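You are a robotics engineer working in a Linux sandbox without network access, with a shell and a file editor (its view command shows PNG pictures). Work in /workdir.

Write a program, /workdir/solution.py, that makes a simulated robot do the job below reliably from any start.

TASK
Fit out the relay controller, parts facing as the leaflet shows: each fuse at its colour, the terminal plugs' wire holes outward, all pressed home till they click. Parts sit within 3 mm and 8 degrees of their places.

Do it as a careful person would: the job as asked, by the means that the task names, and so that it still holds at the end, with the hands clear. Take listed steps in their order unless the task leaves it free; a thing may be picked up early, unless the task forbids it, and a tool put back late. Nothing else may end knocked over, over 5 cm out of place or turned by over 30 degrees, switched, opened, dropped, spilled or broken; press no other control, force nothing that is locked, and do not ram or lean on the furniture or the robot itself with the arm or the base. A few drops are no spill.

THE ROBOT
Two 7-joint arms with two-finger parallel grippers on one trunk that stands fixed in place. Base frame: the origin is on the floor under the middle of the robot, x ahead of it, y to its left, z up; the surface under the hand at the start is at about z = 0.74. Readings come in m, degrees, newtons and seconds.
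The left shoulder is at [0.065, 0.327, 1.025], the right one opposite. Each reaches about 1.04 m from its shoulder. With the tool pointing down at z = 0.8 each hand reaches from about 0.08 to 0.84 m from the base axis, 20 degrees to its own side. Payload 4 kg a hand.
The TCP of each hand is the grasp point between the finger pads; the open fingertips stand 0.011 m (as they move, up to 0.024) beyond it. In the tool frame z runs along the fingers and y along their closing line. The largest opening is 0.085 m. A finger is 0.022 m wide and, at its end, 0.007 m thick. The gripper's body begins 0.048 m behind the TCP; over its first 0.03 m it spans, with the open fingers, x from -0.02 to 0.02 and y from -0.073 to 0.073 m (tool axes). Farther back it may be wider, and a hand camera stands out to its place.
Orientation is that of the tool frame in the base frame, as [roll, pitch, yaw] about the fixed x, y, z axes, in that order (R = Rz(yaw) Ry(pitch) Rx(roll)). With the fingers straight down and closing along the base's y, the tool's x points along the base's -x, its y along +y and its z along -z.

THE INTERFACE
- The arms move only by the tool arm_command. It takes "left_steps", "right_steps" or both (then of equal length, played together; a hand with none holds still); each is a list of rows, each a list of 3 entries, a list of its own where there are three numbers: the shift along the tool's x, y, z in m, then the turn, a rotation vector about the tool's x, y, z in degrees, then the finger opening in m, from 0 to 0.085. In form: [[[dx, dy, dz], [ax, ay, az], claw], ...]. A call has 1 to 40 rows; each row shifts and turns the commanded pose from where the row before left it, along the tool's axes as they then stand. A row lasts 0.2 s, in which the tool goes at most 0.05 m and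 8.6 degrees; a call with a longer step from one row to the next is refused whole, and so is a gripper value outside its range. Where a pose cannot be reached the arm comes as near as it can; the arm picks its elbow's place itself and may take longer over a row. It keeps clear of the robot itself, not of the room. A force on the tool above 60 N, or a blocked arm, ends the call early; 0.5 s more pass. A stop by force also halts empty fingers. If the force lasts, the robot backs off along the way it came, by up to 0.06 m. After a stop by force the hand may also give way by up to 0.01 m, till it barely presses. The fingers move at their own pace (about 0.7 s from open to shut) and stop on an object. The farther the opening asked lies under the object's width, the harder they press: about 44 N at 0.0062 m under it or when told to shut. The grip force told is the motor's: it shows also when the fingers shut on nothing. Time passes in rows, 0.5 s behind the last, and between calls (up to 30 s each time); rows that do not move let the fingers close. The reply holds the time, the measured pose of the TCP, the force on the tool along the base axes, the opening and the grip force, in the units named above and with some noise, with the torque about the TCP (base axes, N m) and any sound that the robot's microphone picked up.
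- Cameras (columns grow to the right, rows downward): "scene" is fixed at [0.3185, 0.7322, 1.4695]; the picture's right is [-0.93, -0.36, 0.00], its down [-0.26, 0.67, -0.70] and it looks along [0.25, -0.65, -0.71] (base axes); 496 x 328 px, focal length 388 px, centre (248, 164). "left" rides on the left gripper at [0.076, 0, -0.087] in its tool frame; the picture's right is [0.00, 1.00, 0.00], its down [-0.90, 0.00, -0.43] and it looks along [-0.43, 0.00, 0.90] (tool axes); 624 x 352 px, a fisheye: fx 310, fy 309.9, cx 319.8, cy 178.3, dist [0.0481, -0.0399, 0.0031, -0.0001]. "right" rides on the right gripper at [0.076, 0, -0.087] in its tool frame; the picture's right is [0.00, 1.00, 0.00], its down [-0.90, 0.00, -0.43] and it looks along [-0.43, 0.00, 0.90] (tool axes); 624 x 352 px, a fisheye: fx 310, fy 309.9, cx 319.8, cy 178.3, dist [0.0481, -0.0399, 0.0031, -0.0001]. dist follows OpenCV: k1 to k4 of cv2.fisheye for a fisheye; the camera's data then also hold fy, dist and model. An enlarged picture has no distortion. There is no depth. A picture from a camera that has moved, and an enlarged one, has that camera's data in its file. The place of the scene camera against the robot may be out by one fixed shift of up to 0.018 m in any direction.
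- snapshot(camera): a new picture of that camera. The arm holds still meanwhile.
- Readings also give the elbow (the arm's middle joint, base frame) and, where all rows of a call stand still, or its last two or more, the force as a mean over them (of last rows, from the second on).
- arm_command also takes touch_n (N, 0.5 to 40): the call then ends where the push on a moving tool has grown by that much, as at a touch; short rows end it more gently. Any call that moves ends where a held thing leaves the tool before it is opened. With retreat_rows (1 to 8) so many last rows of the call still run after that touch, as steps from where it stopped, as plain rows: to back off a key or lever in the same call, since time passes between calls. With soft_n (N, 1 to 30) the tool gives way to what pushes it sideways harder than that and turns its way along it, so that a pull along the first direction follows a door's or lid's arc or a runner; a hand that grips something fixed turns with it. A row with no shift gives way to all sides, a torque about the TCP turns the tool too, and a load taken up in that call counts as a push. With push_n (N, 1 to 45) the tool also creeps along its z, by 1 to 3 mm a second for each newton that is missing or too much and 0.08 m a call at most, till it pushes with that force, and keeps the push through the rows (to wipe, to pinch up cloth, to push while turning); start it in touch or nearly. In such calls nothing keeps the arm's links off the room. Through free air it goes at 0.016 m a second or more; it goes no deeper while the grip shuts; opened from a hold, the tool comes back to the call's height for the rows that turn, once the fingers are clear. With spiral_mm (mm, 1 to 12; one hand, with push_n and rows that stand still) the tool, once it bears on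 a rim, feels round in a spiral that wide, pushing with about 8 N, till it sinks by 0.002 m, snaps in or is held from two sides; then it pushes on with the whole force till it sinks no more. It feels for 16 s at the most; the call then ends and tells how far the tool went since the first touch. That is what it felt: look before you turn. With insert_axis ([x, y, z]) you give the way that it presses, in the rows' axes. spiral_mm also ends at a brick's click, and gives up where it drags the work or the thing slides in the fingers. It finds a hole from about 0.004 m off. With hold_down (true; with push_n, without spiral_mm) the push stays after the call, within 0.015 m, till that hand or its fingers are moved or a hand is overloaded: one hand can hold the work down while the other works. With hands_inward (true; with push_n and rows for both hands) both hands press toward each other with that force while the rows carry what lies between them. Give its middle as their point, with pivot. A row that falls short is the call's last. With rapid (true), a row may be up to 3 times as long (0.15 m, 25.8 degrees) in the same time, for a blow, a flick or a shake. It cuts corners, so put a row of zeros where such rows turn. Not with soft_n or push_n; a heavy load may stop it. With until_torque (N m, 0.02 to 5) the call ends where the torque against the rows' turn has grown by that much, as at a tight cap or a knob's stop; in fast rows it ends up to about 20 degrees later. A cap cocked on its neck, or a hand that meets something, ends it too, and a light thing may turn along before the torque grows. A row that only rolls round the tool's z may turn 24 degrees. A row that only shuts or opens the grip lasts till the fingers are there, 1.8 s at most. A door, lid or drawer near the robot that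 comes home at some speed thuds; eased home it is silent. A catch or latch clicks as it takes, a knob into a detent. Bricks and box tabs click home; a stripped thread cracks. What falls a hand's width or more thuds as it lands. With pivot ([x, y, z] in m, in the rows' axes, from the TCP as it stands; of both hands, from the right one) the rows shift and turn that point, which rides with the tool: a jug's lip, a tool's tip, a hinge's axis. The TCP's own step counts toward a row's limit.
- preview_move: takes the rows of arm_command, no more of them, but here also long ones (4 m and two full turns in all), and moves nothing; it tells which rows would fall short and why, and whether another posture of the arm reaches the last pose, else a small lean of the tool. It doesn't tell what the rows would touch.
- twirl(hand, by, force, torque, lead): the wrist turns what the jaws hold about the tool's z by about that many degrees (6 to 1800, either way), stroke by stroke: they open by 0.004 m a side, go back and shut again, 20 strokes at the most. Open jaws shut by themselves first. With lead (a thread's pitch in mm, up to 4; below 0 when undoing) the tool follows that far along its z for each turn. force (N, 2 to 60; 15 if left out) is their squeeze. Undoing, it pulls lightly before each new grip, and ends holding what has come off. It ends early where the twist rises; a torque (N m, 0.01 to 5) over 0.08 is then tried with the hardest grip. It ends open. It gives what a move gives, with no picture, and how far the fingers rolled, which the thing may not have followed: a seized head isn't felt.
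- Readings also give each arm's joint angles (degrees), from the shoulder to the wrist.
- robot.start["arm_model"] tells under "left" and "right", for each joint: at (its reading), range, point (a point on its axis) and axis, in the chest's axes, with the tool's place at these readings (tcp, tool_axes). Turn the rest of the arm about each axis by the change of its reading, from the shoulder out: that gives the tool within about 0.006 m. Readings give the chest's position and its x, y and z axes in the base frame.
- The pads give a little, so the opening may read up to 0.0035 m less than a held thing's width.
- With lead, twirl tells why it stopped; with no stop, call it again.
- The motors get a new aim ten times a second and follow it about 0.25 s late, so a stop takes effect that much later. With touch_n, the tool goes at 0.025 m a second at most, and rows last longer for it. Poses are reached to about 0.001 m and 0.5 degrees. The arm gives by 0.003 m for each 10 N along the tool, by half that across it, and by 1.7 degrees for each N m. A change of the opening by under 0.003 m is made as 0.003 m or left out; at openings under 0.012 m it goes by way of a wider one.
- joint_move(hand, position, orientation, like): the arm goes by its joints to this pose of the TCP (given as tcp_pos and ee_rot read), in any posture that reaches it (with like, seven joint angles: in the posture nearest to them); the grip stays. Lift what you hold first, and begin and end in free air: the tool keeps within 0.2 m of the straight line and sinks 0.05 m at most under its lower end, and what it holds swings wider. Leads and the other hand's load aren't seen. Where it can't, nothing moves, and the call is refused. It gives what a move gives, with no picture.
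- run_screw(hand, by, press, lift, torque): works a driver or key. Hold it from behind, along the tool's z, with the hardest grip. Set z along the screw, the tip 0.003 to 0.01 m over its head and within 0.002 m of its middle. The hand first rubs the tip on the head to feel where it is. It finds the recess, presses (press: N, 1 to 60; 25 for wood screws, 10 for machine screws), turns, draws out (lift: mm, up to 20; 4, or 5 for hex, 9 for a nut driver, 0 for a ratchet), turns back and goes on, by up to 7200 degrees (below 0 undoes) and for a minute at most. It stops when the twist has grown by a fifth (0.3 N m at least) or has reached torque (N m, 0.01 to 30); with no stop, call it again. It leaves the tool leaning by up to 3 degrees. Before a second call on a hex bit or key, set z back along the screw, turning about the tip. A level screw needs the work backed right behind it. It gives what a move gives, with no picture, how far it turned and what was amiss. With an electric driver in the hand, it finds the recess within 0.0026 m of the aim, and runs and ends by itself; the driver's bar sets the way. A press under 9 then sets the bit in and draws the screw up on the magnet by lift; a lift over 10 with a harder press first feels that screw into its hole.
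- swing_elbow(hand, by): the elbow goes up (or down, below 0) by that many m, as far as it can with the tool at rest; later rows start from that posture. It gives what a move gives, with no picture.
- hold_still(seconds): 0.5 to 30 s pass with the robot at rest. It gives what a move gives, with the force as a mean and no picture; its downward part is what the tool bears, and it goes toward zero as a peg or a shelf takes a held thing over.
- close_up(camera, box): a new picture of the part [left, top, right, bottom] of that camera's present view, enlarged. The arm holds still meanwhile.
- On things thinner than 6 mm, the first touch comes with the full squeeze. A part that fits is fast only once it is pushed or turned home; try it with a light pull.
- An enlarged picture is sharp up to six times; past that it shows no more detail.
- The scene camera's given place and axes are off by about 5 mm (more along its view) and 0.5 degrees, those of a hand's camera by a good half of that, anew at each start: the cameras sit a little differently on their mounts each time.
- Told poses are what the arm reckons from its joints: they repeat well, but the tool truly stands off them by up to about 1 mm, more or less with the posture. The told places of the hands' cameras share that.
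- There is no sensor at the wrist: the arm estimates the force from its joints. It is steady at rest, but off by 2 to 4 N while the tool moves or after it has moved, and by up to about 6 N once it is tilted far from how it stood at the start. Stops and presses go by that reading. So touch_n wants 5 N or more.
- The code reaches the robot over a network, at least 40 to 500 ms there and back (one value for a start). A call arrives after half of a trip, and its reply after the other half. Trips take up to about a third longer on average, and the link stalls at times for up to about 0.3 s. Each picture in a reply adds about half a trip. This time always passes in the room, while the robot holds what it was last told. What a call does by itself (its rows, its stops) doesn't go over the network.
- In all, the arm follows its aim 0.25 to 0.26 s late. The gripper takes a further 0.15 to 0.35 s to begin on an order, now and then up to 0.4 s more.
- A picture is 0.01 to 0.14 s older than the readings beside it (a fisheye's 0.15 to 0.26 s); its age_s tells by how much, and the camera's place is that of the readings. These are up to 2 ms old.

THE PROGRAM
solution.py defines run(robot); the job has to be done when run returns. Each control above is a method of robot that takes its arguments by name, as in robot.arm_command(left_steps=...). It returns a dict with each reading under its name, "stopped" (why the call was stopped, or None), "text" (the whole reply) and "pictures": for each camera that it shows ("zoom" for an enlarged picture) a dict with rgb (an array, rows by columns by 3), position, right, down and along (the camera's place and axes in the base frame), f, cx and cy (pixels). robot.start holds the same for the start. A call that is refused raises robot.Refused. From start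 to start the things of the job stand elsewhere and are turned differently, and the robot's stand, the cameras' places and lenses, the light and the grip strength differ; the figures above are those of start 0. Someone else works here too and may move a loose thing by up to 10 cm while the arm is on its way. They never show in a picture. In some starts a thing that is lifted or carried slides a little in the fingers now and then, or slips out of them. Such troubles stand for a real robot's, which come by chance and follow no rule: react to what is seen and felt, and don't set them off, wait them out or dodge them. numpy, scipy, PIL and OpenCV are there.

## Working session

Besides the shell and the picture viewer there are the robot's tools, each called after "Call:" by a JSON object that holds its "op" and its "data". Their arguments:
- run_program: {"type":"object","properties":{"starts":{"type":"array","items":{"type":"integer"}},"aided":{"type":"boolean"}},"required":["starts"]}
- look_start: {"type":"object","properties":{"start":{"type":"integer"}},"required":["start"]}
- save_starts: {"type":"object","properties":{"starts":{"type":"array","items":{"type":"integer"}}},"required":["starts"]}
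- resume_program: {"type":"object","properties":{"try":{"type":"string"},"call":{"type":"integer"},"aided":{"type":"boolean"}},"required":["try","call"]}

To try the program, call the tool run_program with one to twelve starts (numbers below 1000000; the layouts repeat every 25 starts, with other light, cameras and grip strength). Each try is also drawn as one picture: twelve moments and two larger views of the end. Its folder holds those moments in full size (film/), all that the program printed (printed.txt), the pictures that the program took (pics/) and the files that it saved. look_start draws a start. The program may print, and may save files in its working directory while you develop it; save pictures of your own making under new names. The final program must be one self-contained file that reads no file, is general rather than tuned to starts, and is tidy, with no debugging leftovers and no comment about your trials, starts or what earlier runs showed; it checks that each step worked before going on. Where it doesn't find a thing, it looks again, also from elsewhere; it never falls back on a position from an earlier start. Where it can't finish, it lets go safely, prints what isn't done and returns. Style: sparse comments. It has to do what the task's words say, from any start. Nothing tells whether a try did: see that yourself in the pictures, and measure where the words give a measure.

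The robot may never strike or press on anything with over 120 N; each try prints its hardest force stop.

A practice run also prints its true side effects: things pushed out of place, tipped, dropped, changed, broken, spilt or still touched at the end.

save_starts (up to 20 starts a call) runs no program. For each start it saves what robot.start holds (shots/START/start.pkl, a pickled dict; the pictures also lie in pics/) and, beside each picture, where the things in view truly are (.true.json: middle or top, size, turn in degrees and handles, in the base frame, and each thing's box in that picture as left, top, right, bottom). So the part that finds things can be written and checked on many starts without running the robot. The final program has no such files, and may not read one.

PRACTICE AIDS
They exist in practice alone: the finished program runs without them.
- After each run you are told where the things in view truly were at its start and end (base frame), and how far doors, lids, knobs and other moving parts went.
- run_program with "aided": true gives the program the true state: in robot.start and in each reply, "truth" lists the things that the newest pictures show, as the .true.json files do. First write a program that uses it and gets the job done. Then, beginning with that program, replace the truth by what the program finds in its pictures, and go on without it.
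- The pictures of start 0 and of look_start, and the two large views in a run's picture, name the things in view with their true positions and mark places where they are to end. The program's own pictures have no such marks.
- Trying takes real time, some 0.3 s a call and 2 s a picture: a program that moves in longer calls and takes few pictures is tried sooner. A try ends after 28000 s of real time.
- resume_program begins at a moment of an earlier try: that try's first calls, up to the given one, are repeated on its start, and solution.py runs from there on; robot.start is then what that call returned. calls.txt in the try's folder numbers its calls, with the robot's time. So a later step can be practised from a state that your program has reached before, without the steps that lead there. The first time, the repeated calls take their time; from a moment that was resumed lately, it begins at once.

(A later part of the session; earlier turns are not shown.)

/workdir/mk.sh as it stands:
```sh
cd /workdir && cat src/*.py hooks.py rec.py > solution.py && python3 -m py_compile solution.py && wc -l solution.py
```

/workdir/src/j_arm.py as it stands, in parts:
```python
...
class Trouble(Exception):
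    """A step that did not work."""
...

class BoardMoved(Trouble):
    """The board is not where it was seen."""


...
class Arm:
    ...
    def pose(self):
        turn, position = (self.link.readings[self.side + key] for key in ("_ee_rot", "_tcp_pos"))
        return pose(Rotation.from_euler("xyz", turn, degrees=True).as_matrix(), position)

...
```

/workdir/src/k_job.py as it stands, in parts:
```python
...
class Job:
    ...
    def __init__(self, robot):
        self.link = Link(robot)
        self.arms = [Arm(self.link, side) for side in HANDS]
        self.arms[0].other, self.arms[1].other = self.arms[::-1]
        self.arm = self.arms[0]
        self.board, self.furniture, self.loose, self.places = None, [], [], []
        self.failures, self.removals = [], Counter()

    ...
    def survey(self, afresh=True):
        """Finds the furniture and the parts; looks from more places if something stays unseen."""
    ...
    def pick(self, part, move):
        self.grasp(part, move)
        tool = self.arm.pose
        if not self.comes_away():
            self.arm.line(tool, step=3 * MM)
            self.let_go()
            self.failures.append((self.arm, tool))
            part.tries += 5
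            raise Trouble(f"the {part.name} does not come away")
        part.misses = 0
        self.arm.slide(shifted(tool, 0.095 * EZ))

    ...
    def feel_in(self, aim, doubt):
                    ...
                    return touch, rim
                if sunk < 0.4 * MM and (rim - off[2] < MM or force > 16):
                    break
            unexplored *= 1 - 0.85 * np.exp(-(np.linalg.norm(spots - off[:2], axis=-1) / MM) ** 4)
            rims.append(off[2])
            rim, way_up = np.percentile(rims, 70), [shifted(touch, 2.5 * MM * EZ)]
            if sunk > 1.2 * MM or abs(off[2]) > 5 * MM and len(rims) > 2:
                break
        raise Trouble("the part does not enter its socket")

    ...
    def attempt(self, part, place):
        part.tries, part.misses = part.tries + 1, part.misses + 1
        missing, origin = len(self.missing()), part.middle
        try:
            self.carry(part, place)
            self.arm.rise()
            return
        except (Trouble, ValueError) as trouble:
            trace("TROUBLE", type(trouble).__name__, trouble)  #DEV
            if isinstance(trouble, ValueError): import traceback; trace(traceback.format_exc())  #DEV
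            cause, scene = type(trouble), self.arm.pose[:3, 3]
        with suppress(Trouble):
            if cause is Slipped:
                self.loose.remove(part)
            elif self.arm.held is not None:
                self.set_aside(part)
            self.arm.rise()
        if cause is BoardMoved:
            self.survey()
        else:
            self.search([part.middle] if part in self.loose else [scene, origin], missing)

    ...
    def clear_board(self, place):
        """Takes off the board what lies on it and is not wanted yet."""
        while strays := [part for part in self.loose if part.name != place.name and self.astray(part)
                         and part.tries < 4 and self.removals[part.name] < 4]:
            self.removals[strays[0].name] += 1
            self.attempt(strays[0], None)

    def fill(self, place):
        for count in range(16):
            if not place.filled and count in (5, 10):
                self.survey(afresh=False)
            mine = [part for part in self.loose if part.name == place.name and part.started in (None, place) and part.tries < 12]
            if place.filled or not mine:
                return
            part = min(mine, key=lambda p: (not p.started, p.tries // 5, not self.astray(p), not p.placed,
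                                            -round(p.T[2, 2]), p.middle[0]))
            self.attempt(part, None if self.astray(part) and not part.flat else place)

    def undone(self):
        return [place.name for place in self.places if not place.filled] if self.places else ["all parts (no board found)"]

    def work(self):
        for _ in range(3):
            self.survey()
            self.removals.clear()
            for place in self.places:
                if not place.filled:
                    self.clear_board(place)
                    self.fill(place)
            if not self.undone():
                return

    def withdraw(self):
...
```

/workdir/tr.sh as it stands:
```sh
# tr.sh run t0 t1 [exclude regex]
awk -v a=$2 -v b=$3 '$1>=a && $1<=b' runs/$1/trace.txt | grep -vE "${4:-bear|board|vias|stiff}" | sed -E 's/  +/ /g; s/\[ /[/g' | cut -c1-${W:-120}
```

```bash
cd /workdir && cat x10.py x11.py | cut -c1-220; for r in 022_start10 023_start10 027_start19 028_start19 029_start19 030_start10 031_start10; do echo == $r; tail -22 runs/$r/printed.txt | cut -c1-150; done 2>/dev/null | head -120
```

```text
def resumed(robot, s):
    global JOB
    import pickle
    robot.start = pickle.load(open(f'/workdir/shots/{s}/start.pkl', 'rb'))
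    job = JOB = Job(robot); job.link('hold_still', seconds=0.5)
    for arm in job.arms: arm.aim = arm.pose; arm.claw = 0
    return job
def run(robot):
    job=resumed(robot,4); rng=np.random.default_rng(6)
    views=job.sweep([('left',0.1,((0.5,0),(0.62,0))),('right',-0.1,((0.62,0),(0.5,0)))]); job.find_furniture(views)
    job.missing=lambda: [] if job.loose else ['yellow fuse']; job.update(views)
    for n in range(24):
        try:
            if not job.loose: job.search([job.board.middle],0)
            part=job.loose[0]; part.misses+=1
            trace("AT",apply(inv(job.board.T),part.middle)/MM,heading((inv(job.board.T)@part.T)[:3,0])%180,tilt_of(part.T))
            move=job.approach(part,None) or job.approach(part,None)
            if isinstance(move,Shove):
                job.shove(part,move); job.arm.rise(); continue
            job.pick(part,move); arm=job.arm; T=arm.pose
            arm.slide(shifted(T,0.1*level(-T[:3,3])),T); trace("CARRIED",arm.opening/MM,arm.squeeze)
            c=apply(job.board.T,vec(rng.uniform(-.09,.02),rng.choice([.009,-.031]),0.016))
            now=T@arm.held; a=(heading(job.board.T[:3,1])+rng.uniform(-20,20)-heading(now[:3,0])+90)%180-90
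            P=pose(rot(EZ,a),c)@shifted(now,-apply(now,part.shape.middle)); T=P@inv(arm.held)
            arm.go(shifted(T,0.07*EZ),[T]); arm.feel(T,8,0.01)
            arm.grip(0.03); job.loose.remove(part); arm.rise()
            job.search([c],0)
        except Exception as e:
            trace("EXC",repr(e)); job.arm.rise()
    job.withdraw()


def resumed(robot, s):
    global JOB
    import pickle
    robot.start = pickle.load(open(f'/workdir/shots/{s}/start.pkl', 'rb'))
    job = JOB = Job(robot); job.link('hold_still', seconds=0.5)
    for arm in job.arms: arm.aim = arm.pose; arm.claw = 0
    return job
def F(arm): return vec(*arm.link.readings[arm.side+'_force'])
def run(robot):
    job=resumed(robot,4); rng=np.random.default_rng(5)
    views=job.sweep([('left',0.1,((0.4,0),(0.62,0))),('right',-0.1,((0.62,0),(0.4,0)))]); job.find_furniture(views)
    job.missing=lambda: [] if job.loose else ['blue fuse']; job.update(views)
    arm=job.arm
    for th,b,c in [(0,0.7,3.5),(0,0.7,30),(0,1.3,3.5),(0,1.3,30),(0,3.1,30),(0,3.1,4),(30,0.7,3.5),(30,0.7,30),(48,0.7,3.5),(48,0.7,30),(65,0.7,3.5),(65,0.7,30),(15,0.7,3.5),(15,0.7,30)]:
        try:
            if not job.loose: job.search([vec(0.4,0.08,0)],0)
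            part=job.loose[0]
            def frame():
                y=rot(EZ,th)@level(part.T[:3,2]); R=np.stack([np.cross(y,-EZ),y,-EZ],1)
                return R*vec(-1,-1,1) if R[0,0]>0 else R
            arm.open_wide(); R=frame()
            top=pose(R,part.middle+0.06*EZ)
            arm.go(shifted(top,0.03*EZ),[pose(R,part.middle+.02*EZ)]); arm.slide(top)
            job.locate(part,[job.sight(part,0.11)]); R=frame()
            pts=(apply(part.T,part.kind.hull)-part.middle)@R
            w=np.ptp(pts[:,1]); op=w+6*MM
            mid=part.middle*(EX+EY)+TABLE*EZ+R[:,1]*(pts[:,1].max()+pts[:,1].min())/2
            if b>3: mid=mid+3.25*MM*level(part.T[:3,2]); w=12.4*MM; op=19*MM
            tool=pose(R,mid+fingertip(op)*EZ)
            trace("TRIAL",th,b,c,"w",w/MM,part.middle*1000,tilt_of(part.T))
            arm.grip(op); arm.slide(shifted(tool,0.03*EZ)); arm.feel(shifted(tool,(2+3*(b>3))*MM*EZ),8,2*MM,5*MM)
            if b<3:
                arm.line(shifted(tool,-6*MM*EZ),step=1.5*MM,touch_n=6); trace("  touch",(arm.pose-tool)[:3,3]/MM,F(arm))
                arm.bear(4,arm.pose); low=(arm.pose-tool)[2,3]
            goal=shifted(tool,(low+b*MM+fingertip(w)-fingertip(op))*EZ)
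            arm.line(goal); trace("  backed",(arm.pose-goal)[:3,3]/MM,F(arm))
            arm.grip(max(w-c*MM,0)); trace("  shut",arm.opening/MM,arm.squeeze,(arm.pose-goal)[:3,3]/MM,F(arm))
            T=arm.pose
            arm.line(shifted(T,0.014*EZ),step=3*MM); trace("  lifted",arm.opening/MM,arm.squeeze)
            arm.line(shifted(T,0.06*EZ)); arm.line(shifted(T,0.06*EZ+0.03*EX),shifted(T,0.06*EZ)); trace("  CARRIED",arm.opening/MM,arm.squeeze)
            arm.look(part.middle+0.06*EZ,0.09); trace("   ",truth(part.name,shifted(part.T,0.06*EZ)))
            arm.line(shifted(T,0.012*EZ)); arm.line(shifted(T,0.5*MM*EZ),step=3*MM); arm.grip(op+3*MM); arm.line(shifted(T,0.06*EZ),step=0.012)
        except Exception as e:
            trace("EXC",repr(e)); job.arm.rise()
    job.withdraw()
== 022_start10
('+x', 10, False) [0.1 0.1 0. ] [-0.4, 1.5, 1.3] 28.0 ([0.641, -0.02, 0.754], -168.0, 1)
('+x', 20, False) [0.2 0.1 0.1] [0.2, 3.8, 0.4] 28.0 ([0.641, -0.02, 0.754], -168.0, 1)
('+y', 10, False) [0.2 0.1 0. ] [-0.5, -0.8, 1.2] 28.0 ([0.641, -0.02, 0.754], -168.0, 1)
('+y', 20, False) [ 0.3  0.4 -0.1] [-5.6, -13.7, 3.9] 28.0 ([0.641, -0.02, 0.754], -168.0, 1)
('-y', 10, False) [ 0.2  0.3 -0.1] [-0.5, -0.5, 0.5] 28.0 ([0.641, -0.02, 0.754], -167.0, 1)
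('-y', 20, False) [ 0.  -0.1 -0.1] [3.7, 15.5, -0.4] 28.0 ([0.641, -0.02, 0.754], -167.0, 1)
('up', 10, False) [-0.1 -0.1 -0.1] [1.0, 3.0, 0.1] 28.0 ([0.641, -0.02, 0.754], -168.0, 1)
('up', 20, False) [ 0.  -0.2 -0.1] [-1.1, 2.1, 0.4] 28.0 ([0.641, -0.02, 0.754], -168.0, 1)
up32 [ 0.1 -0.1  0.1] [0.3, 2.2, 0.2] 28.0 ([0.641, -0.02, 0.754], -168.0, 1)
== 023_start10
('z', 6) [-0.4 -0.2 -0.1] [ 0.4 -0.1  3.4] [-0.5, 2.5, -0.1] [-0.29, 0.16, 1.41] 29.1 ([0.641, -0.02, 0.754], -168.0, 1)
('z', -6) [ 0.6 -0.1  0. ] [-0.   0.  -3.2] [-1.2, 1.3, 0.0] [0.16, 0.11, -1.51] 29.1 ([0.641, -0.02, 0.754], -168.0, 1)
('x', 5) [ 1.2 -1.5  0.7] [4.3 0.6 0.1] [3.0, 2.7, -0.7] [-0.82, -0.17, -0.11] 28.0 ([0.641, -0.02, 0.754], -168.0, 1)
('x', -5) [ 0.7  1.6 -0.1] [-3.8  0.4 -0.1] [2.6, 0.3, 0.6] [0.42, -0.21, 0.3] 28.0 ([0.641, -0.02, 0.754], -168.0, 1)
('y', 10) [-2.4 -0.3 -0.8] [-0.3  9.9 -0.1] [3.7, 1.5, -0.4] [-0.08, 0.08, -0.09] 28.0 ([0.641, -0.02, 0.754], -168.0, 1)
('y', -10) [3.8 0.9 1. ] [ 0.2 -9.3  0. ] [1.0, 1.8, 3.3] [-0.42, -0.61, 0.07] 28.0 ([0.641, -0.02, 0.754], -168.0, 1)
back [0.6 0.1 0.2] [ 0.1 -0.3  0.2] [5.5, 1.7, 0.3] [0.0, 0.39, 0.02] 28.0 ([0.641, -0.02, 0.754], -168.0, 1)
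('up', 0.02) [0.6 0.  0.3] [ 0.2 -0.4  0.1] [12.9, 7.1, -16.8] [-0.02, -0.27, -0.09] 28.0 ([0.641, -0.02, 0.754], -168.0, 1)
('up', 0.03) [0.7 0.  0.4] [ 0.1 -0.7  0.2] [19.1, 10.6, -20.4] [0.29, -0.4, -0.07] 28.0 ([0.641, -0.02, 0.754], -168.0, 1)
== 027_start19
Traceback (most recent call last):
  File "solution.py", line 2011, in run
    names=job.missing; job.missing=lambda: ['radio module']; job.update(views)
                                                             ~~~~~~~~~~^^^^^^^
  File "solution.py", line 1613, in update
    for name, T in found: trace("   found", name, apply(T, PARTS[name].shape.middle), truth(name, T))  #DEV
                                                                                      ~~~~~^^^^^^^^^
  File "solution.py", line 1505, in truth
    things = [t for t in getattr(JOB.link.robot, "truth", None) or [] if all(w in t["name"] for w in name.split()) and "holder" not in t["name"]]  #DE
                         ^^^^^^^^^^^^^^^^^^^^^^^^^^^^^^^^^^^^^^^^^^^^
TypeError: 'function' object is not iterable
== 028_start19
gripped [0. 0. 0.] [-1.3, 1.2, 0.5] 5.1 ([0.639, -0.082, 0.759], -116.0, 0) None
10 [-0.1  0.1  0. ] [-3.5, 0.5, -10.5] 5.1 ([0.639, -0.082, 0.759], -116.0, 0) None
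20 [0.1 0.1 0.1] [-4.4, -0.1, -14.8] 5.1 ([0.639, -0.082, 0.759], -116.0, 0) None
30 [0.  0.2 0.1] [-4.9, 0.5, -14.8] 5.1 ([0.639, -0.082, 0.759], -116.0, 0) None
40 [0.2 0.3 0.2] [-6.3, -0.4, -14.0] 5.1 ([0.639, -0.082, 0.759], -116.0, 0) None
50 [0.4 0.3 0.3] [-4.1, 0.0, 0.2] 5.1 ([0.639, -0.082, 0.759], -116.0, 0) stopped in row 4 (right hand): the arm was blocked; the commanded pose is no
58 [0.5 0.4 0.6] [-4.0, -0.4, -0.4] 5.1 ([0.639, -0.082, 0.759], -116.0, 0) stopped in row 16 (right hand): the arm was blocked; the commanded pose is
held [0.8 0.4 0.7] [-4.1, -0.5, -0.5] 5.1 ([0.639, -0.082, 0.759], -116.0, 0) None
== 029_start19
('pull', 20, {}) [ 0.5 -0.5 20.1] [-0.2, 0.5, -0.4] [-0.09, 0.06, -0.09] 0.0 23.3 stopped in row 13 (right hand): the held thing left the tool; the co
    time: 60.0 left_tcp_pos: [0.3002, 0.4698, 1.0201] left_ee_rot: [180.0, -0.1, 179.9] left_force: [-1.4, -1.9, 2.5] left_mean force: [-0.84, -1.92, 
('pull', 30, {}) [  0.7  -0.3 100.8] [0.2, 1.5, -0.7] [-0.37, 0.11, -0.07] 0.0 22.3 None ([0.639, -0.082, 0.759], -116.0, 0)
    time: 64.8 left_tcp_pos: [0.3002, 0.4698, 1.0201] left_ee_rot: [180.0, -0.1, 179.9] left_force: [-1.2, -1.8, 2.3] left_mean force: [-1.21, -1.87, 
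('pull', 45, {}) [  1.2  -0.4 181.2] [-1.3, 0.5, -1.4] [-0.13, -0.22, -0.13] 0.0 22.2 None ([0.639, -0.082, 0.759], -116.0, 0)
    time: 69.5 left_tcp_pos: [0.3002, 0.4698, 1.0201] left_ee_rot: [180.0, -0.1, 179.9] left_force: [-1.2, -1.8, 2.5] left_mean force: [-1.26, -1.87, 
back [-0.5 -0.4  8.4] [-7.2, -2.7, 15.2] [-0.41, 0.06, -0.28] 0.0 17.7 None ([0.639, -0.082, 0.759], -116.0, 0)
jerk [-0.1  0.2 49.4] [0.8, 1.4, -1.1] [-0.3, 0.18, -0.22] 0.0 22.5 None ([0.639, -0.082, 0.759], -116.0, 0)
back [1.  0.3 8.3] [-4.4, -1.7, 12.3] [-0.17, -0.21, -0.18] 0.0 18.0 None ([0.639, -0.082, 0.759], -116.0, 0)
rapid [-0.2  0.1 99.9] [0.5, 1.3, -0.9] [-0.15, -0.11, -0.08] 0.0 22.8 None ([0.639, -0.082, 0.759], -116.0, 0)
== 030_start10
load [0.5 0.1 0. ] [ 0.3 -0.3  3.5] [-5.5, 1.0, 1.0] [-0.16, 0.12, 1.28] 29.1 ([0.641, -0.02, 0.754], -168.0, 1)
0 [ 1.4 -1.4  0. ] [-0.1 -0.2  5.5] [-5.8, -1.7, 3.3] [0.37, 0.08, 0.17] 28.5 ([0.641, -0.021, 0.754], -172.0, 2)
1 [ 1.4 -1.8 -1. ] [-0.  -0.2  5.8] [-4.1, -0.7, 2.5] [0.12, 0.2, -0.24] 28.0 ([0.641, -0.021, 0.754], -173.0, 2)
2 [ 1.5 -1.9 -1.4] [-0.  -0.2  5.9] [-4.0, 2.2, -1.0] [-0.28, 0.01, -0.03] 28.0 ([0.642, -0.021, 0.754], -173.0, 2)
3 [ 1.7 -1.9 -1.5] [-0.  -0.2  5.9] [-4.1, 1.2, 0.7] [-0.59, 0.03, 0.2] 28.0 ([0.642, -0.021, 0.754], -173.0, 2)
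side [ 3.9 -1.5 -1.3] [-0.3 -4.2  5.6] [-34.5, 2.4, 11.0] [-0.13, 0.38, 0.01] 28.0 ([0.642, -0.021, 0.754], -173.0, 2)
up [ 5.  -1.6 -0.9] [-0.4 -6.4  5.8] [-1.3, 3.4, 0.3] [-0.37, -0.21, 0.2] 28.0 ([0.642, -0.021, 0.754], -174.0, 2)
== 031_start10
side 125 [2.5 0.7 0. ] [-0.3 -4.8 -0.5] [-33.3, 1.4, 11.6] 28.0 ([0.641, -0.02, 0.754], -168.0, 2)
0 156 [ 5.3  1.  -1. ] [-0.2 -5.5 -0.4] [-33.6, 2.4, 11.0] 28.0 ([0.642, -0.02, 0.754], -168.0, 2)
1 187 [ 7.9  1.2 -2.3] [-0.1 -5.2 -0.3] [-33.0, 1.5, 9.8] 28.0 ([0.643, -0.02, 0.753], -168.0, 4)
2 218 [23.5  4.2 -9.4] [ 0.1 -3.8 -0.4] [-32.7, 1.4, 0.2] 27.5 ([0.644, -0.02, 0.753], -168.0, 5)
3 250 [50.9 -0.4  0.2] [0. 0. 0.] [-0.1, 0.3, 0.1] 0.0 ([0.644, -0.02, 0.752], -168.0, 1)
4 281 [50.9 -0.4  0.2] [0. 0. 0.] [-0.2, 0.2, -0.1] 0.0 ([0.644, -0.02, 0.752], -168.0, 1)
5 312 [50.9 -0.4  0.2] [0. 0. 0.] [-0.1, 0.2, -0.2] 0.0 ([0.644, -0.02, 0.752], -168.0, 1)
6 343 [50.9 -0.4  0.3] [0. 0. 0.] [-0.1, 0.4, 0.0] 0.0 ([0.644, -0.02, 0.752], -168.0, 1)
7 374 [50.9 -0.4  0.2] [0. 0. 0.] [-0.1, 0.3, 0.0] 0.0 ([0.644, -0.02, 0.752], -168.0, 1)
```

```bash
cd /workdir && cp -r src src_v3 && python3 - <<'EOF'
import re
p='src/j_arm.py'; s=open(p).read()
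s=s.replace('''class BoardMoved(Trouble):''','''class Resisted(Trouble):
    """A part would not come away, or would not go in."""


class BoardMoved(Trouble):''')
open(p,'w').write(s)
p='src/k_job.py'; s=open(p).read()
s=s.replace('raise Trouble(f"the {part.name} does not come away")','raise Resisted(f"the {part.name} does not come away")')
s=s.replace('raise Trouble("the part does not enter its socket")','raise Resisted("the part does not enter its socket")')
s=s.replace('self.failures, self.removals = [], Counter()','self.failures, self.removals, self.resistances = [], Counter(), Counter()')
s=s.replace('''            cause, scene = type(trouble), self.arm.pose[:3, 3]
''','''            cause, scene = type(trouble), self.arm.pose[:3, 3]
        self.resistances[place] += cause is Resisted
''')
s=s.replace('''    def fill(self, place):
        for count in range(16):
            if not place.filled and count in (5, 10):
                self.survey(afresh=False)
            mine = [part for part in self.loose if part.name == place.name and part.started in (None, place) and part.tries < 12]
            if place.filled or not mine:
                return
''','''    def fill(self, place, attempts):
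        for count in range(attempts):
            if place.filled or self.resistances[place] > 2:
                return
            if count in (5, 10):
                self.survey(afresh=False)
            mine = [part for part in self.loose if part.name == place.name and part.started in (None, place) and part.tries < 12]
            if not mine:
                return
''')
s=s.replace('''        for _ in range(3):
            self.survey()
            self.removals.clear()
            for place in self.places:
                if not place.filled:
                    self.clear_board(place)
                    self.fill(place)
            if not self.undone():
                return
''','''        """Goes through the places in turn, and again through those left while that still helps."""
        for attempts in (15, 10, 5):
            self.survey()
            self.removals.clear()
            self.resistances.clear()
            before = self.undone()
            for place in self.places:
                if not place.filled:
                    self.clear_board(place)
                    self.fill(place, attempts)
            if not self.undone() or self.places and self.undone() == before:
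                return
''')
open(p,'w').write(s)
EOF
bash mk.sh; W=150 bash tr.sh 045_start124 380 1000 'bear|board|vias|found|locate|peck|held' | head -70
```

```text
2250 solution.py
 394.9 SURVEY 6 15 missing []
 417.3 blue fuse -> table 87 left [0.61 0.26 0.74] tilt 93 lean 5>3 w 25 cost 20.7 shallow rough
 447.0 gripped 22.6 of 25.09 [0.33 -0.22 0.06] [0.8 2.6 4.3] 42.9
 452.9 TROUBLE Trouble the blue fuse does not come away
 465.3 search []
 465.3 blue fuse -> table 87 left [0.61 0.26 0.74] tilt 87 lean 3>3 w 25 cost 20.9 shallow rough
 512.5 gripped 0.0 of 25.09 [1.92 -0.01 3.67] [-2.8 2.3 10.1] 32.9
 514.0 TROUBLE Trouble the fingers did not close on the blue fuse
 534.3 gone yellow fuse [0.63 0.08 0.75] -0.424665
 534.3 search []
 534.3 yellow fuse -> seat left [0.63 0.07 0.76] tilt 20 lean 20>0 w 6 cost 1.4 
 544.5 other plan (0.008966074901569757, 166.5257173340855)
 544.5 yellow fuse -> seat left [0.63 0.07 0.76] tilt 22 lean 22>0 w 6 cost 1.3 
 562.2 gripped 5.6 of 5.8 [0.06 -0.04 0.55] [0.9 -1.3 -0.4] 40.1
 568.4 (stiff fit 1.0 0.04 0.0 )
 571.9 (stiff fit 1.1 0.07 0.01 )
 583.9 heard snap
 585.1 PUSHED 1 5.8
 589.2 shown 0.4809019 0.59 0.95 err [0. 0.2 0. ] tilt 0/1 yaw -90/-90.0
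 589.2 HOME yellow fuse
 589.2 green fuse -> table 87 left [0.67 0.17 0.74] tilt 87 lean 3>3 w 19 cost 11.2 shallow 
 624.5 gripped 19.2 of 19.1 [0.89 -0.22 -2.06] [2.2 2.3 2.8] 38.8
 635.6 down [0.02 -0.21 -0.38]
 639.6 green fuse -> seat left [0.42 -0.1 0.74] tilt 87 lean 67>20 w 19 cost 6.2 
 661.0 gripped 19.2 of 19.1 [0.28 0.26 -0.05] [0.5 3.5 -2. ] 43.0
 680.5 (stiff fit 1.15 0.39 0.01 )
 683.6 (stiff fit 1.19 0.13 0.02 )
 696.2 PUSHED 0 3.6
 697.3 (stiff fit 1.12 0.15 0.01 )
 697.3 started 2.35 1.74
 702.1 green fuse press left lean 10 w 6 cost 1.7
 709.9 shown -0.06480838 0.81 0.96 err [0.2 0.3 -1.1] tilt 0/0 yaw 90/90.0
 717.1 gripped 5.6 of 5.8 [0.21 0.72 -0.57] [0.3 -0.1 -1.1] 40.5
 720.3 heard snap
 721.5 PUSHED 1 4.1
 725.8 shown 0.08009748 0.63 0.94 err [0.2 0.3 -0.1] tilt 0/0 yaw 90/90.0
 725.8 HOME green fuse
 733.7 plug -> seat right [0.51 0.02 0.75] tilt 90 lean 70>20 w 21 cost 4.3 
 742.5 stripes 0.02 0.88
 746.1 stripes 0.03 0.81
 753.8 gripped 20.7 of 21.1 [-0.14 -0.09 1.48] [1.4 -1.2 1.7] 42.9
 766.2 (stiff fit 1.22 0.46 0.02 )
 779.4 heard snap
 780.5 PUSHED 1 6.1
 785.0 shown 0.16226357 0.51 0.92 err [-0.5 0.2 -0.4] tilt 0/0 yaw -90/-90.0
 785.0 HOME plug
 785.0 plug -> seat right [0.51 0.18 0.75] tilt 90 lean 70>20 w 21 cost 4.0 
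 795.8 stripes 0.02 0.88
 799.2 stripes 0.01 0.81
 807.0 gripped 20.7 of 21.1 [0.87 -0.01 1.39] [0.9 -0.4 3.2] 42.9
 819.0 (stiff fit 1.17 0.46 0.02 )
 830.0 heard snap
 831.0 PUSHED 1 6.4
 835.0 shown 0.14106494 0.57 0.92 err [-0.6 -0.1 -0.5] tilt 0/0 yaw -90/-90.0
 835.0 HOME plug
 835.0 plug -> table 90 right [0.57 0.05 0.75] tilt 90 lean 0>0 w 22 cost 8.2 
 848.9 stripes 0.02 0.94
 857.8 stripes 0.02 0.92
 870.0 gripped 21.8 of 22.0 [-0.12 -0.25 0.24] [0.6 -0.6 0.2] 42.2
 883.2 down [-0.24 0.36 -0.33]
 887.1 plug -> seat right [0.42 -0.02 0.75] tilt 90 lean 70>20 w 21 cost 4.1 
 903.9 stripes 0.04 0.88
 907.2 stripes 0.01 0.81
 914.7 gripped 20.7 of 21.1 [0.18 -0.03 1.32] [0.3 -1. 4.7] 42.2
 940.4 heard snap
 941.3 PUSHED 1 6.3
 945.9 shown 0.2064052 0.63 0.92 err [-0.6 -0.1 -0.5] tilt 0/0 yaw -90/-90.0
 945.9 HOME plug
 953.1 plug -> table 0 left [0.59 0.35 0.75] tilt 90 lean 20>70 w 21 cost 8.3 
 966.6 stripes 0.03 0.85
```

```bash
cd /workdir && cat src/e_pictures.py src/f_hand.py src/g_find.py
```

```text
# ---------------------------------------------------------------- pictures

def sample(image, uv, how=cv2.INTER_LINEAR):
    flat = np.asarray(uv, np.float32).reshape(-1, 2)
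    padded = np.zeros((-(-len(flat) // 512) * 512 or 512, 2), np.float32)
    padded[:len(flat)] = flat
    out = cv2.remap(image, padded.reshape(-1, 512, 2), None, how, borderMode=cv2.BORDER_REPLICATE)
    return out.reshape(len(padded), -1)[:len(flat)].reshape(np.shape(uv)[:-1] + image.shape[2:])


def camera_pose(picture):
    R = np.stack([picture["right"], picture["down"], picture["along"]], 1)
    return pose(Rotation.from_matrix(R).as_matrix(), picture["position"])


LEVELS = np.linspace(np.log(12), np.log(267), 48)


@cache
def likelihoods():
    """For each colour, in steps of its logarithm, how likely each stuff is to show it."""
    def split(tone):
        return tone - tone.mean(-1, keepdims=True), tone.mean(-1)
    tint, light = split(grid(LEVELS, LEVELS, LEVELS).reshape(-1, 3).astype(np.float32))
    table = np.zeros((len(light), len(STUFFS)), np.float32)
    for k, (colour, spread, gloss) in enumerate(PALETTE.values()):
        for shade, share in ((1, 0.8), (0.5, 0.2)):
            for white, weight in ((0, 1), (20, gloss + 0.1), (50, gloss), (100, gloss / 2), (220, gloss / 4)):
                centre, bright = split(np.log(np.minimum(vec(*colour) * shade + white, 255) + 12))
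                strength = np.linalg.norm(centre)
                along = (tint - centre) @ unit(centre)
                wide, narrow = 0.045 + 0.16 * strength, 0.045 + 0.06 * strength
                off = ((tint - centre) ** 2).sum(1) - along ** 2
                far = (along / wide) ** 2 + off / narrow ** 2 + ((light - bright) / spread) ** 2
                table[:, k] += share * weight / (wide * narrow * spread) * (1 + far / 8) ** -6
        table[:, k] /= table[:, k].sum()
    return np.log(table * len(light) + 0.3)


class View:
    """An enlarged picture of a hand's camera, with the fingers as screens in front of it."""

    def __init__(self, picture, shift, gain, tool, opening):
        self.f, self.centre = picture["f"], vec(picture["cx"], picture["cy"]) - 0.5
        self.size = vec(*picture["rgb"].shape[1::-1])
        self.T = camera_pose(picture) @ pose(p=shift)
        self.rgb = cv2.GaussianBlur(picture["rgb"], (0, 0), 0.7)
        self.gain, self.tool, self.opening = gain, tool, opening
        self.screens = [(tool, finger_boxes(opening))]

    @property
    def eye(self):
        return self.T[:3, 3]

    def project(self, points):
        p = apply(inv(self.T), points)
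        return self.centre + self.f * p[..., :2] / np.maximum(p[..., 2:], 0.01)

    def shows(self, uv, border=3):
        return ((uv >= border) & (uv <= self.size - 1 - border)).all(-1)

    def on_level(self, uv, z):
        m = (np.asarray(uv, float) - self.centre) / self.f
        d = np.concatenate([m, np.ones_like(m[..., :1])], -1) @ self.T[:3, :3].T
        return self.eye + d * (z - self.eye[2]) / np.minimum(d[..., 2:], -1e-3)

    def scale(self, point):
        """Pixels to a metre at that point."""
        return self.f / max(apply(inv(self.T), point)[2], 0.01)

    def tone(self, uv):
        return np.log(sample(self.rgb, uv).astype(np.float32) + 12)

    def stuffs(self, uv):
        """The log-likelihood of each stuff at these pixels."""
        rgb = sample(self.rgb, uv)
        tone = np.log(rgb * np.where(rgb.min(-1, keepdims=True) > 225, 1, self.gain) + 12)
        i = np.clip((tone - LEVELS[0]) / (LEVELS[1] - LEVELS[0]) + 0.5, 0, 47).astype(int)
        return likelihoods()[i @ (48 * 48, 48, 1)]


class Edges:
    """The edges in one picture that lie near those of a posed shape."""

    def __init__(self, shape, T, view, reach, screens=(), most=500):
        p, d, crease = shape.outline(apply(inv(T), view.eye))
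        uv = view.project(apply(T, p))
        i = np.flatnonzero(view.shows(uv))
        i = i[~hidden(apply(T, p[i]), view.eye, [*screens, *view.screens])]
        self.share = len(i) / max(len(p), 1)
        i = i[::1 + len(i) // most]
        self.view, self.points, uv = view, p[i], uv[i]
        along = unit(view.project(apply(T, p[i] + d[i] * 1e-4)) - uv)
        self.normal = along[:, ::-1] * vec(-1, 1)
        self.scale = view.scale(apply(T, p[i].mean(0) if len(i) else shape.middle))
        pixels = max(2.0, reach * self.scale)
        pitch = max(0.7, pixels / 12)
        t = np.arange(-np.ceil(pixels / pitch) - 3, np.ceil(pixels / pitch) + 4) * pitch
        spread = vec(-1, 0, 1) * max(1.2, 0.35 * MM * self.scale)
        taps = uv[:, None, None] + t[:, None, None] * self.normal[:, None, None] + spread[:, None] * along[:, None, None]
        change = ndimage.gaussian_filter1d(view.tone(taps).mean(2), max(0.8, 0.08 * MM * self.scale / pitch), 1, 1)
        force = np.linalg.norm(change - 0.6 * change.mean(2, keepdims=True), axis=2)[:, 2:-2]
        force, t = force * max(2.0, 0.3 * MM * self.scale / pitch), t[2:-2]
        peak = (force[:, 1:-1] >= force[:, :-2]) & (force[:, 1:-1] > force[:, 2:])
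        merit = peak * np.tanh(force[:, 1:-1] / 0.25) * np.exp(-(t[1:-1] / pixels) ** 2)
        k, rows = merit.argmax(1) + 1, np.arange(len(i))
        a, b, c = force[rows, k - 1], force[rows, k], force[rows, k + 1]
        offset = t[k] + pitch * np.clip((a - c) / (2 * np.minimum(a - 2 * b + c, -1e-9)), -1, 1)
        self.found, self.miss = uv + offset[:, None] * self.normal, offset / self.scale
        self.trust = np.where(crease[i], 0.5, 1.0)
        self.weight = self.trust * peak[rows, k - 1] * np.clip((b - 0.012) / 0.06, 0, 1)

    def errors(self, T):
        return ((self.view.project(apply(T, self.points)) - self.found) * self.normal).sum(1) / self.scale

    def match(self):
        """The share of the shape's edges that the picture shows in their places."""
        within = max(0.35 * MM, 1.1 / self.scale)
        return (self.weight * np.exp(-(self.miss / within) ** 2)).sum() / (self.trust.sum() + 3)


def refine(shape, T, views, prior, reaches, screens=()):
    """Lays the shape's edges on the pictures'; prior(T) gives a function that tells misfits in units of their spread."""
    for reach in reaches:
        edges = [Edges(shape, T, view, reach * MM, screens) for view in views]
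        weights, misfits = np.concatenate([e.weight for e in edges]), prior(T)
        width = 0.45 * max(reach * MM, 1.5 / min(e.scale for e in edges))

        def moved(x):
            turn = from_rotvec(x[3:])
            return T @ pose(turn, x[:3] + shape.middle - turn @ shape.middle)

        def residuals(x):
            return np.concatenate([*(e.errors(moved(x)) / width for e in edges), misfits(moved(x)), x[:3] / 0.004, x[3:] / 0.15])
        x = np.zeros(6)
        first = residuals(x)
        J = np.stack([(residuals(1e-5 * e) - first) / 1e-5 for e in np.eye(6)], 1)
        for _ in range(3):
            r = first + J @ x
            w = np.ones(len(r))
            w[:len(weights)] = weights / (1 + r[:len(weights)] ** 2) ** 2
            x = x - np.linalg.solve((J.T * w) @ J, (J.T * w) @ r)
        T = moved(x)
    return T


def level_at(z, spread):
    """The prior of a thing that stands level with its origin at that height."""
    return lambda _: lambda T: np.r_[T[2, :2] / 1e-4, (T[2, 3] - z) / spread]


# ---------------------------------------------------------------- the gripper

WIDEST = 85 * MM


def fingertip(opening):
    """How far the fingertips stand beyond the TCP."""
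    return np.sqrt(0.05715 ** 2 - (opening / 2 - 0.0049) ** 2) - 0.0325


def finger_boxes(opening):
    """Pads, bars and knuckles in the tool's frame."""
    one = MM * np.array([[(-11, 0, -37.5), (11, 6.4, 0)], [(-7.5, 6, -38), (7.5, 13, -6)], [(-20, -3, -70), (20, 22, -38)]])
    one = one + vec(0, opening / 2, fingertip(opening))
    return np.vstack([one, np.sort(one * vec(1, -1, 1), 1)])


def pad_outline(opening):
    """Points on the pads' outline as the hand's camera sees it, and directions that lead off the pads."""
    lines = (((-11, 0.1, -34), (-11, 0.1, -9), (0, -1, 0), 12), ((11, 6.45, -12), (11, 6.45, -7), (0, 1, 0), 6),
             ((10.6, 1.5, -2.5), (10.6, 5, -2.5), (0.85, 0, 0.53), 8), ((-11, 0.8, -36.7), (-11, 3, -36.7), (0, 0, -1), 6))
    points = np.vstack([np.linspace(a, b, n) for a, b, _, n in lines]) * MM + vec(0, opening / 2, fingertip(opening))
    outward = np.vstack([np.tile(d, (n, 1)) for _, _, d, n in lines])
    return np.vstack([points, points * vec(1, -1, 1)]), np.vstack([outward, outward * vec(1, -1, 1)])


def camera_shift(views):
    """How far the camera truly sits from its told place, from views of its own fingers; and how clear that is."""
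    shift = np.zeros(3)
    for step, count in ((1.2, 8), (0.5, 4), (0.2, 4), (0.08, 4)):
        steps = np.arange(-count, count + 1) * step * MM
        shifts = shift + grid(steps, steps, steps[::2] * 1.5).reshape(-1, 3)
        contrast = -0.002 * ((shifts / 0.004) ** 2).sum(1)
        for view in views:
            points, outward = pad_outline(view.opening)
            moved = apply(view.tool, points) - (shifts @ view.T[:3, :3].T)[:, None]
            off = outward @ view.tool[:3, :3].T * max(step, 0.25) * MM
            outer, inner = (view.tone(view.project(moved + s * off)).mean(-1) for s in (1, -1))
            contrast += np.tanh(outer - inner).mean(1)
        shift = shifts[contrast.argmax()]
    return shift, contrast.max() / len(views)


# ---------------------------------------------------------------- finding the furniture

CELL = 3 * MM
GROUND = grid(np.arange(0.2, 1.05, CELL), np.arange(-0.85, 0.7, CELL))


def ground_map(views, z):
    """Seen from above at that height: how much each cell looks like mat, grey, green and black."""
    groups = (("mat",), ("grey", "paper", "metal"), ("laminate", "green"), ("black",))
    points = np.concatenate([GROUND, np.full_like(GROUND[..., :1], z)], -1)
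    total, weight = np.zeros(GROUND.shape[:2] + (4,), np.float32), np.full(GROUND.shape[:2], 1e-3, np.float32)
    for view in views:
        uv = view.project(points)
        seen = view.shows(uv)
        chances = np.exp(view.stuffs(uv[seen]))
        chances /= chances.sum(1, keepdims=True)
        near = (0.4 / np.linalg.norm(points[seen] - view.eye, axis=1)) ** 4
        total[seen] += near[:, None] * np.stack([chances[:, [STUFFS.index(s) for s in g]].sum(1) for g in groups], 1)
        weight[seen] += near
    return total / weight[..., None]


def stencil_fit(ground, stencil, reach, yaws):
    """The best score of a stencil (a function of x and y) for each cell, and its yaw."""
    n = int(reach / CELL)
    cells = grid(*[np.arange(-n, n + 1) * CELL] * 2)
    padded = np.pad(ground, [(n, n), (n, n)] + [(0, 0)] * (ground.ndim - 2))
    best, turn = np.full(ground.shape[:2], -np.inf), np.zeros(ground.shape[:2])
    for yaw in yaws:
        local = cells @ rot(EZ, yaw)[:2, :2]
        score = cv2.matchTemplate(padded, stencil(local[..., 0], local[..., 1]).astype(np.float32), cv2.TM_CCORR)
        best, turn = np.maximum(score, best), np.where(score > best, yaw, turn)
    return best, turn


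def peak_pose(score, turn, z):
    at = np.unravel_index(score.argmax(), score.shape)
    return pose(rot(EZ, turn[at]), (*GROUND[at], z)), score[at]


def centre_surround(x, y, length, width, rim=9 * MM):
    off = np.maximum(np.abs(x) - length / 2, np.abs(y) - width / 2)
    inside, around = off < 0, (off > 0) & (off < rim)
    return inside / inside.sum() - around / around.sum()


def covers(T, shape, margin):
    local = (GROUND - T[:2, 3]) @ T[:2, :2]
    return ((local > shape.lo[:2] - margin) & (local < shape.hi[:2] + margin)).all(-1)


def best_views(views, T, shape, count):
    points = apply(T, shape.edges[0][::7])
    return sorted(views, key=lambda v: -v.shows(v.project(points)).mean() * v.scale(T[:3, 3]))[:count]


def fit_furniture(shape, T, views, reaches, screens=()):
    T = refine(shape, T, views, level_at(T[2, 3], 0.02 * MM), reaches, screens)
    edges = [Edges(shape, T, view, MM, screens) for view in views]
    return T, np.average([e.match() for e in edges], weights=[e.share + 1e-6 for e in edges])


def fit_board(T, views, fitted=()):
    """The board's pose near T, or None; what is fitted is given as poses on the board with their boxes."""
    screens = [(T @ P, boxes) for P, boxes in fitted]
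    T, match = fit_furniture(BOARD, T, best_views(views, T, BOARD, 4), (7, 5, 3, 2, 1.2, 0.8), screens)
    trace("board match", match)  #DEV
    return T if match > 0.2 else None


def find_board(views, ground):
    def stencil(x, y):
        sockets = BOARD.boxes[BOARD.stuffs == STUFFS.index("black")]
        black = sum((lo[0] < x) & (x < hi[0]) & (lo[1] < y) & (y < hi[1]) for lo, hi in sockets)
        outline = centre_surround(x, y, 0.25, 0.15)
        return np.stack([outline, black / black.sum() - np.maximum(outline, 0)], -1)
    layers = np.stack([ground[..., 2] + ground[..., 3], ground[..., 3]], -1)
    T, score = peak_pose(*stencil_fit(layers, stencil, 0.16, range(0, 360, 5)), TABLE + BOARD_HEIGHT)
    return fit_board(T, views) if score > 0.6 else None


def find_leaflet(views, board):
    def stencil(x, y):
        return centre_surround(x, y - 0.004, 0.42, 0.012, 0.014) * (y < 0.010)
    ground = ground_map(views, TABLE)
    layer = (ground[..., 1] - ground[..., 0]) * ~covers(board, BOARD, 0.004)
    T, score = peak_pose(*stencil_fit(layer, stencil, 0.23, range(-130, -49, 2)), TABLE)
    return T @ pose(p=-9 * MM * EY) if score > 0.7 else None


def find_racks(views, ground, taken):
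    layer = ground[..., 1] + ground[..., 3] / 2 - ground[..., 0]
    for T, shape in taken:
        layer[covers(T, shape, 0.003)] = 0
    fits = [stencil_fit(layer, lambda x, y: centre_surround(x, y, 0.198, w), 0.115, range(0, 180, 4)) for w in (0.033, 0.048)]
    score, turn = np.maximum(fits[0][0], fits[1][0]), np.where(fits[0][0] > fits[1][0], fits[0][1], fits[1][1])
    racks = []
    for _ in RACKS:
        T, best = peak_pose(score, turn, TABLE)
        if best < 0.8:
            break
        score[covers(T, RACKS[0], 0.02)] = 0
        near = best_views(views, T, RACKS[0], 3)
        tries = [(*fit_furniture(shape, T @ pose(rot(EZ, a)), near, (6, 4, 2.5, 1.5, 1)), shape)
                 for shape, a in [*((s, 0) for s in RACKS), (RACKS[-1], 180)]]
        T, _, shape = max(tries, key=lambda t: t[1])
        racks.append((T, shape))
    return racks


def read_labels(views, board):
    """The fuse colours in the order of the holders."""
    votes = np.zeros((4, 4))
    for view in views:
        for i, x in enumerate(COLUMNS):
            uv = view.project(apply(board, grid(x + np.linspace(-8, 8, 5), [-25, -23], [0]).reshape(-1, 3) * MM))
            if view.shows(uv).all():
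                votes[i] += view.stuffs(uv)[:, [STUFFS.index(c) for c in FUSE_COLOURS]].mean(0)
    return [FUSE_COLOURS[k] for k in linear_sum_assignment(-votes)[1]]
```

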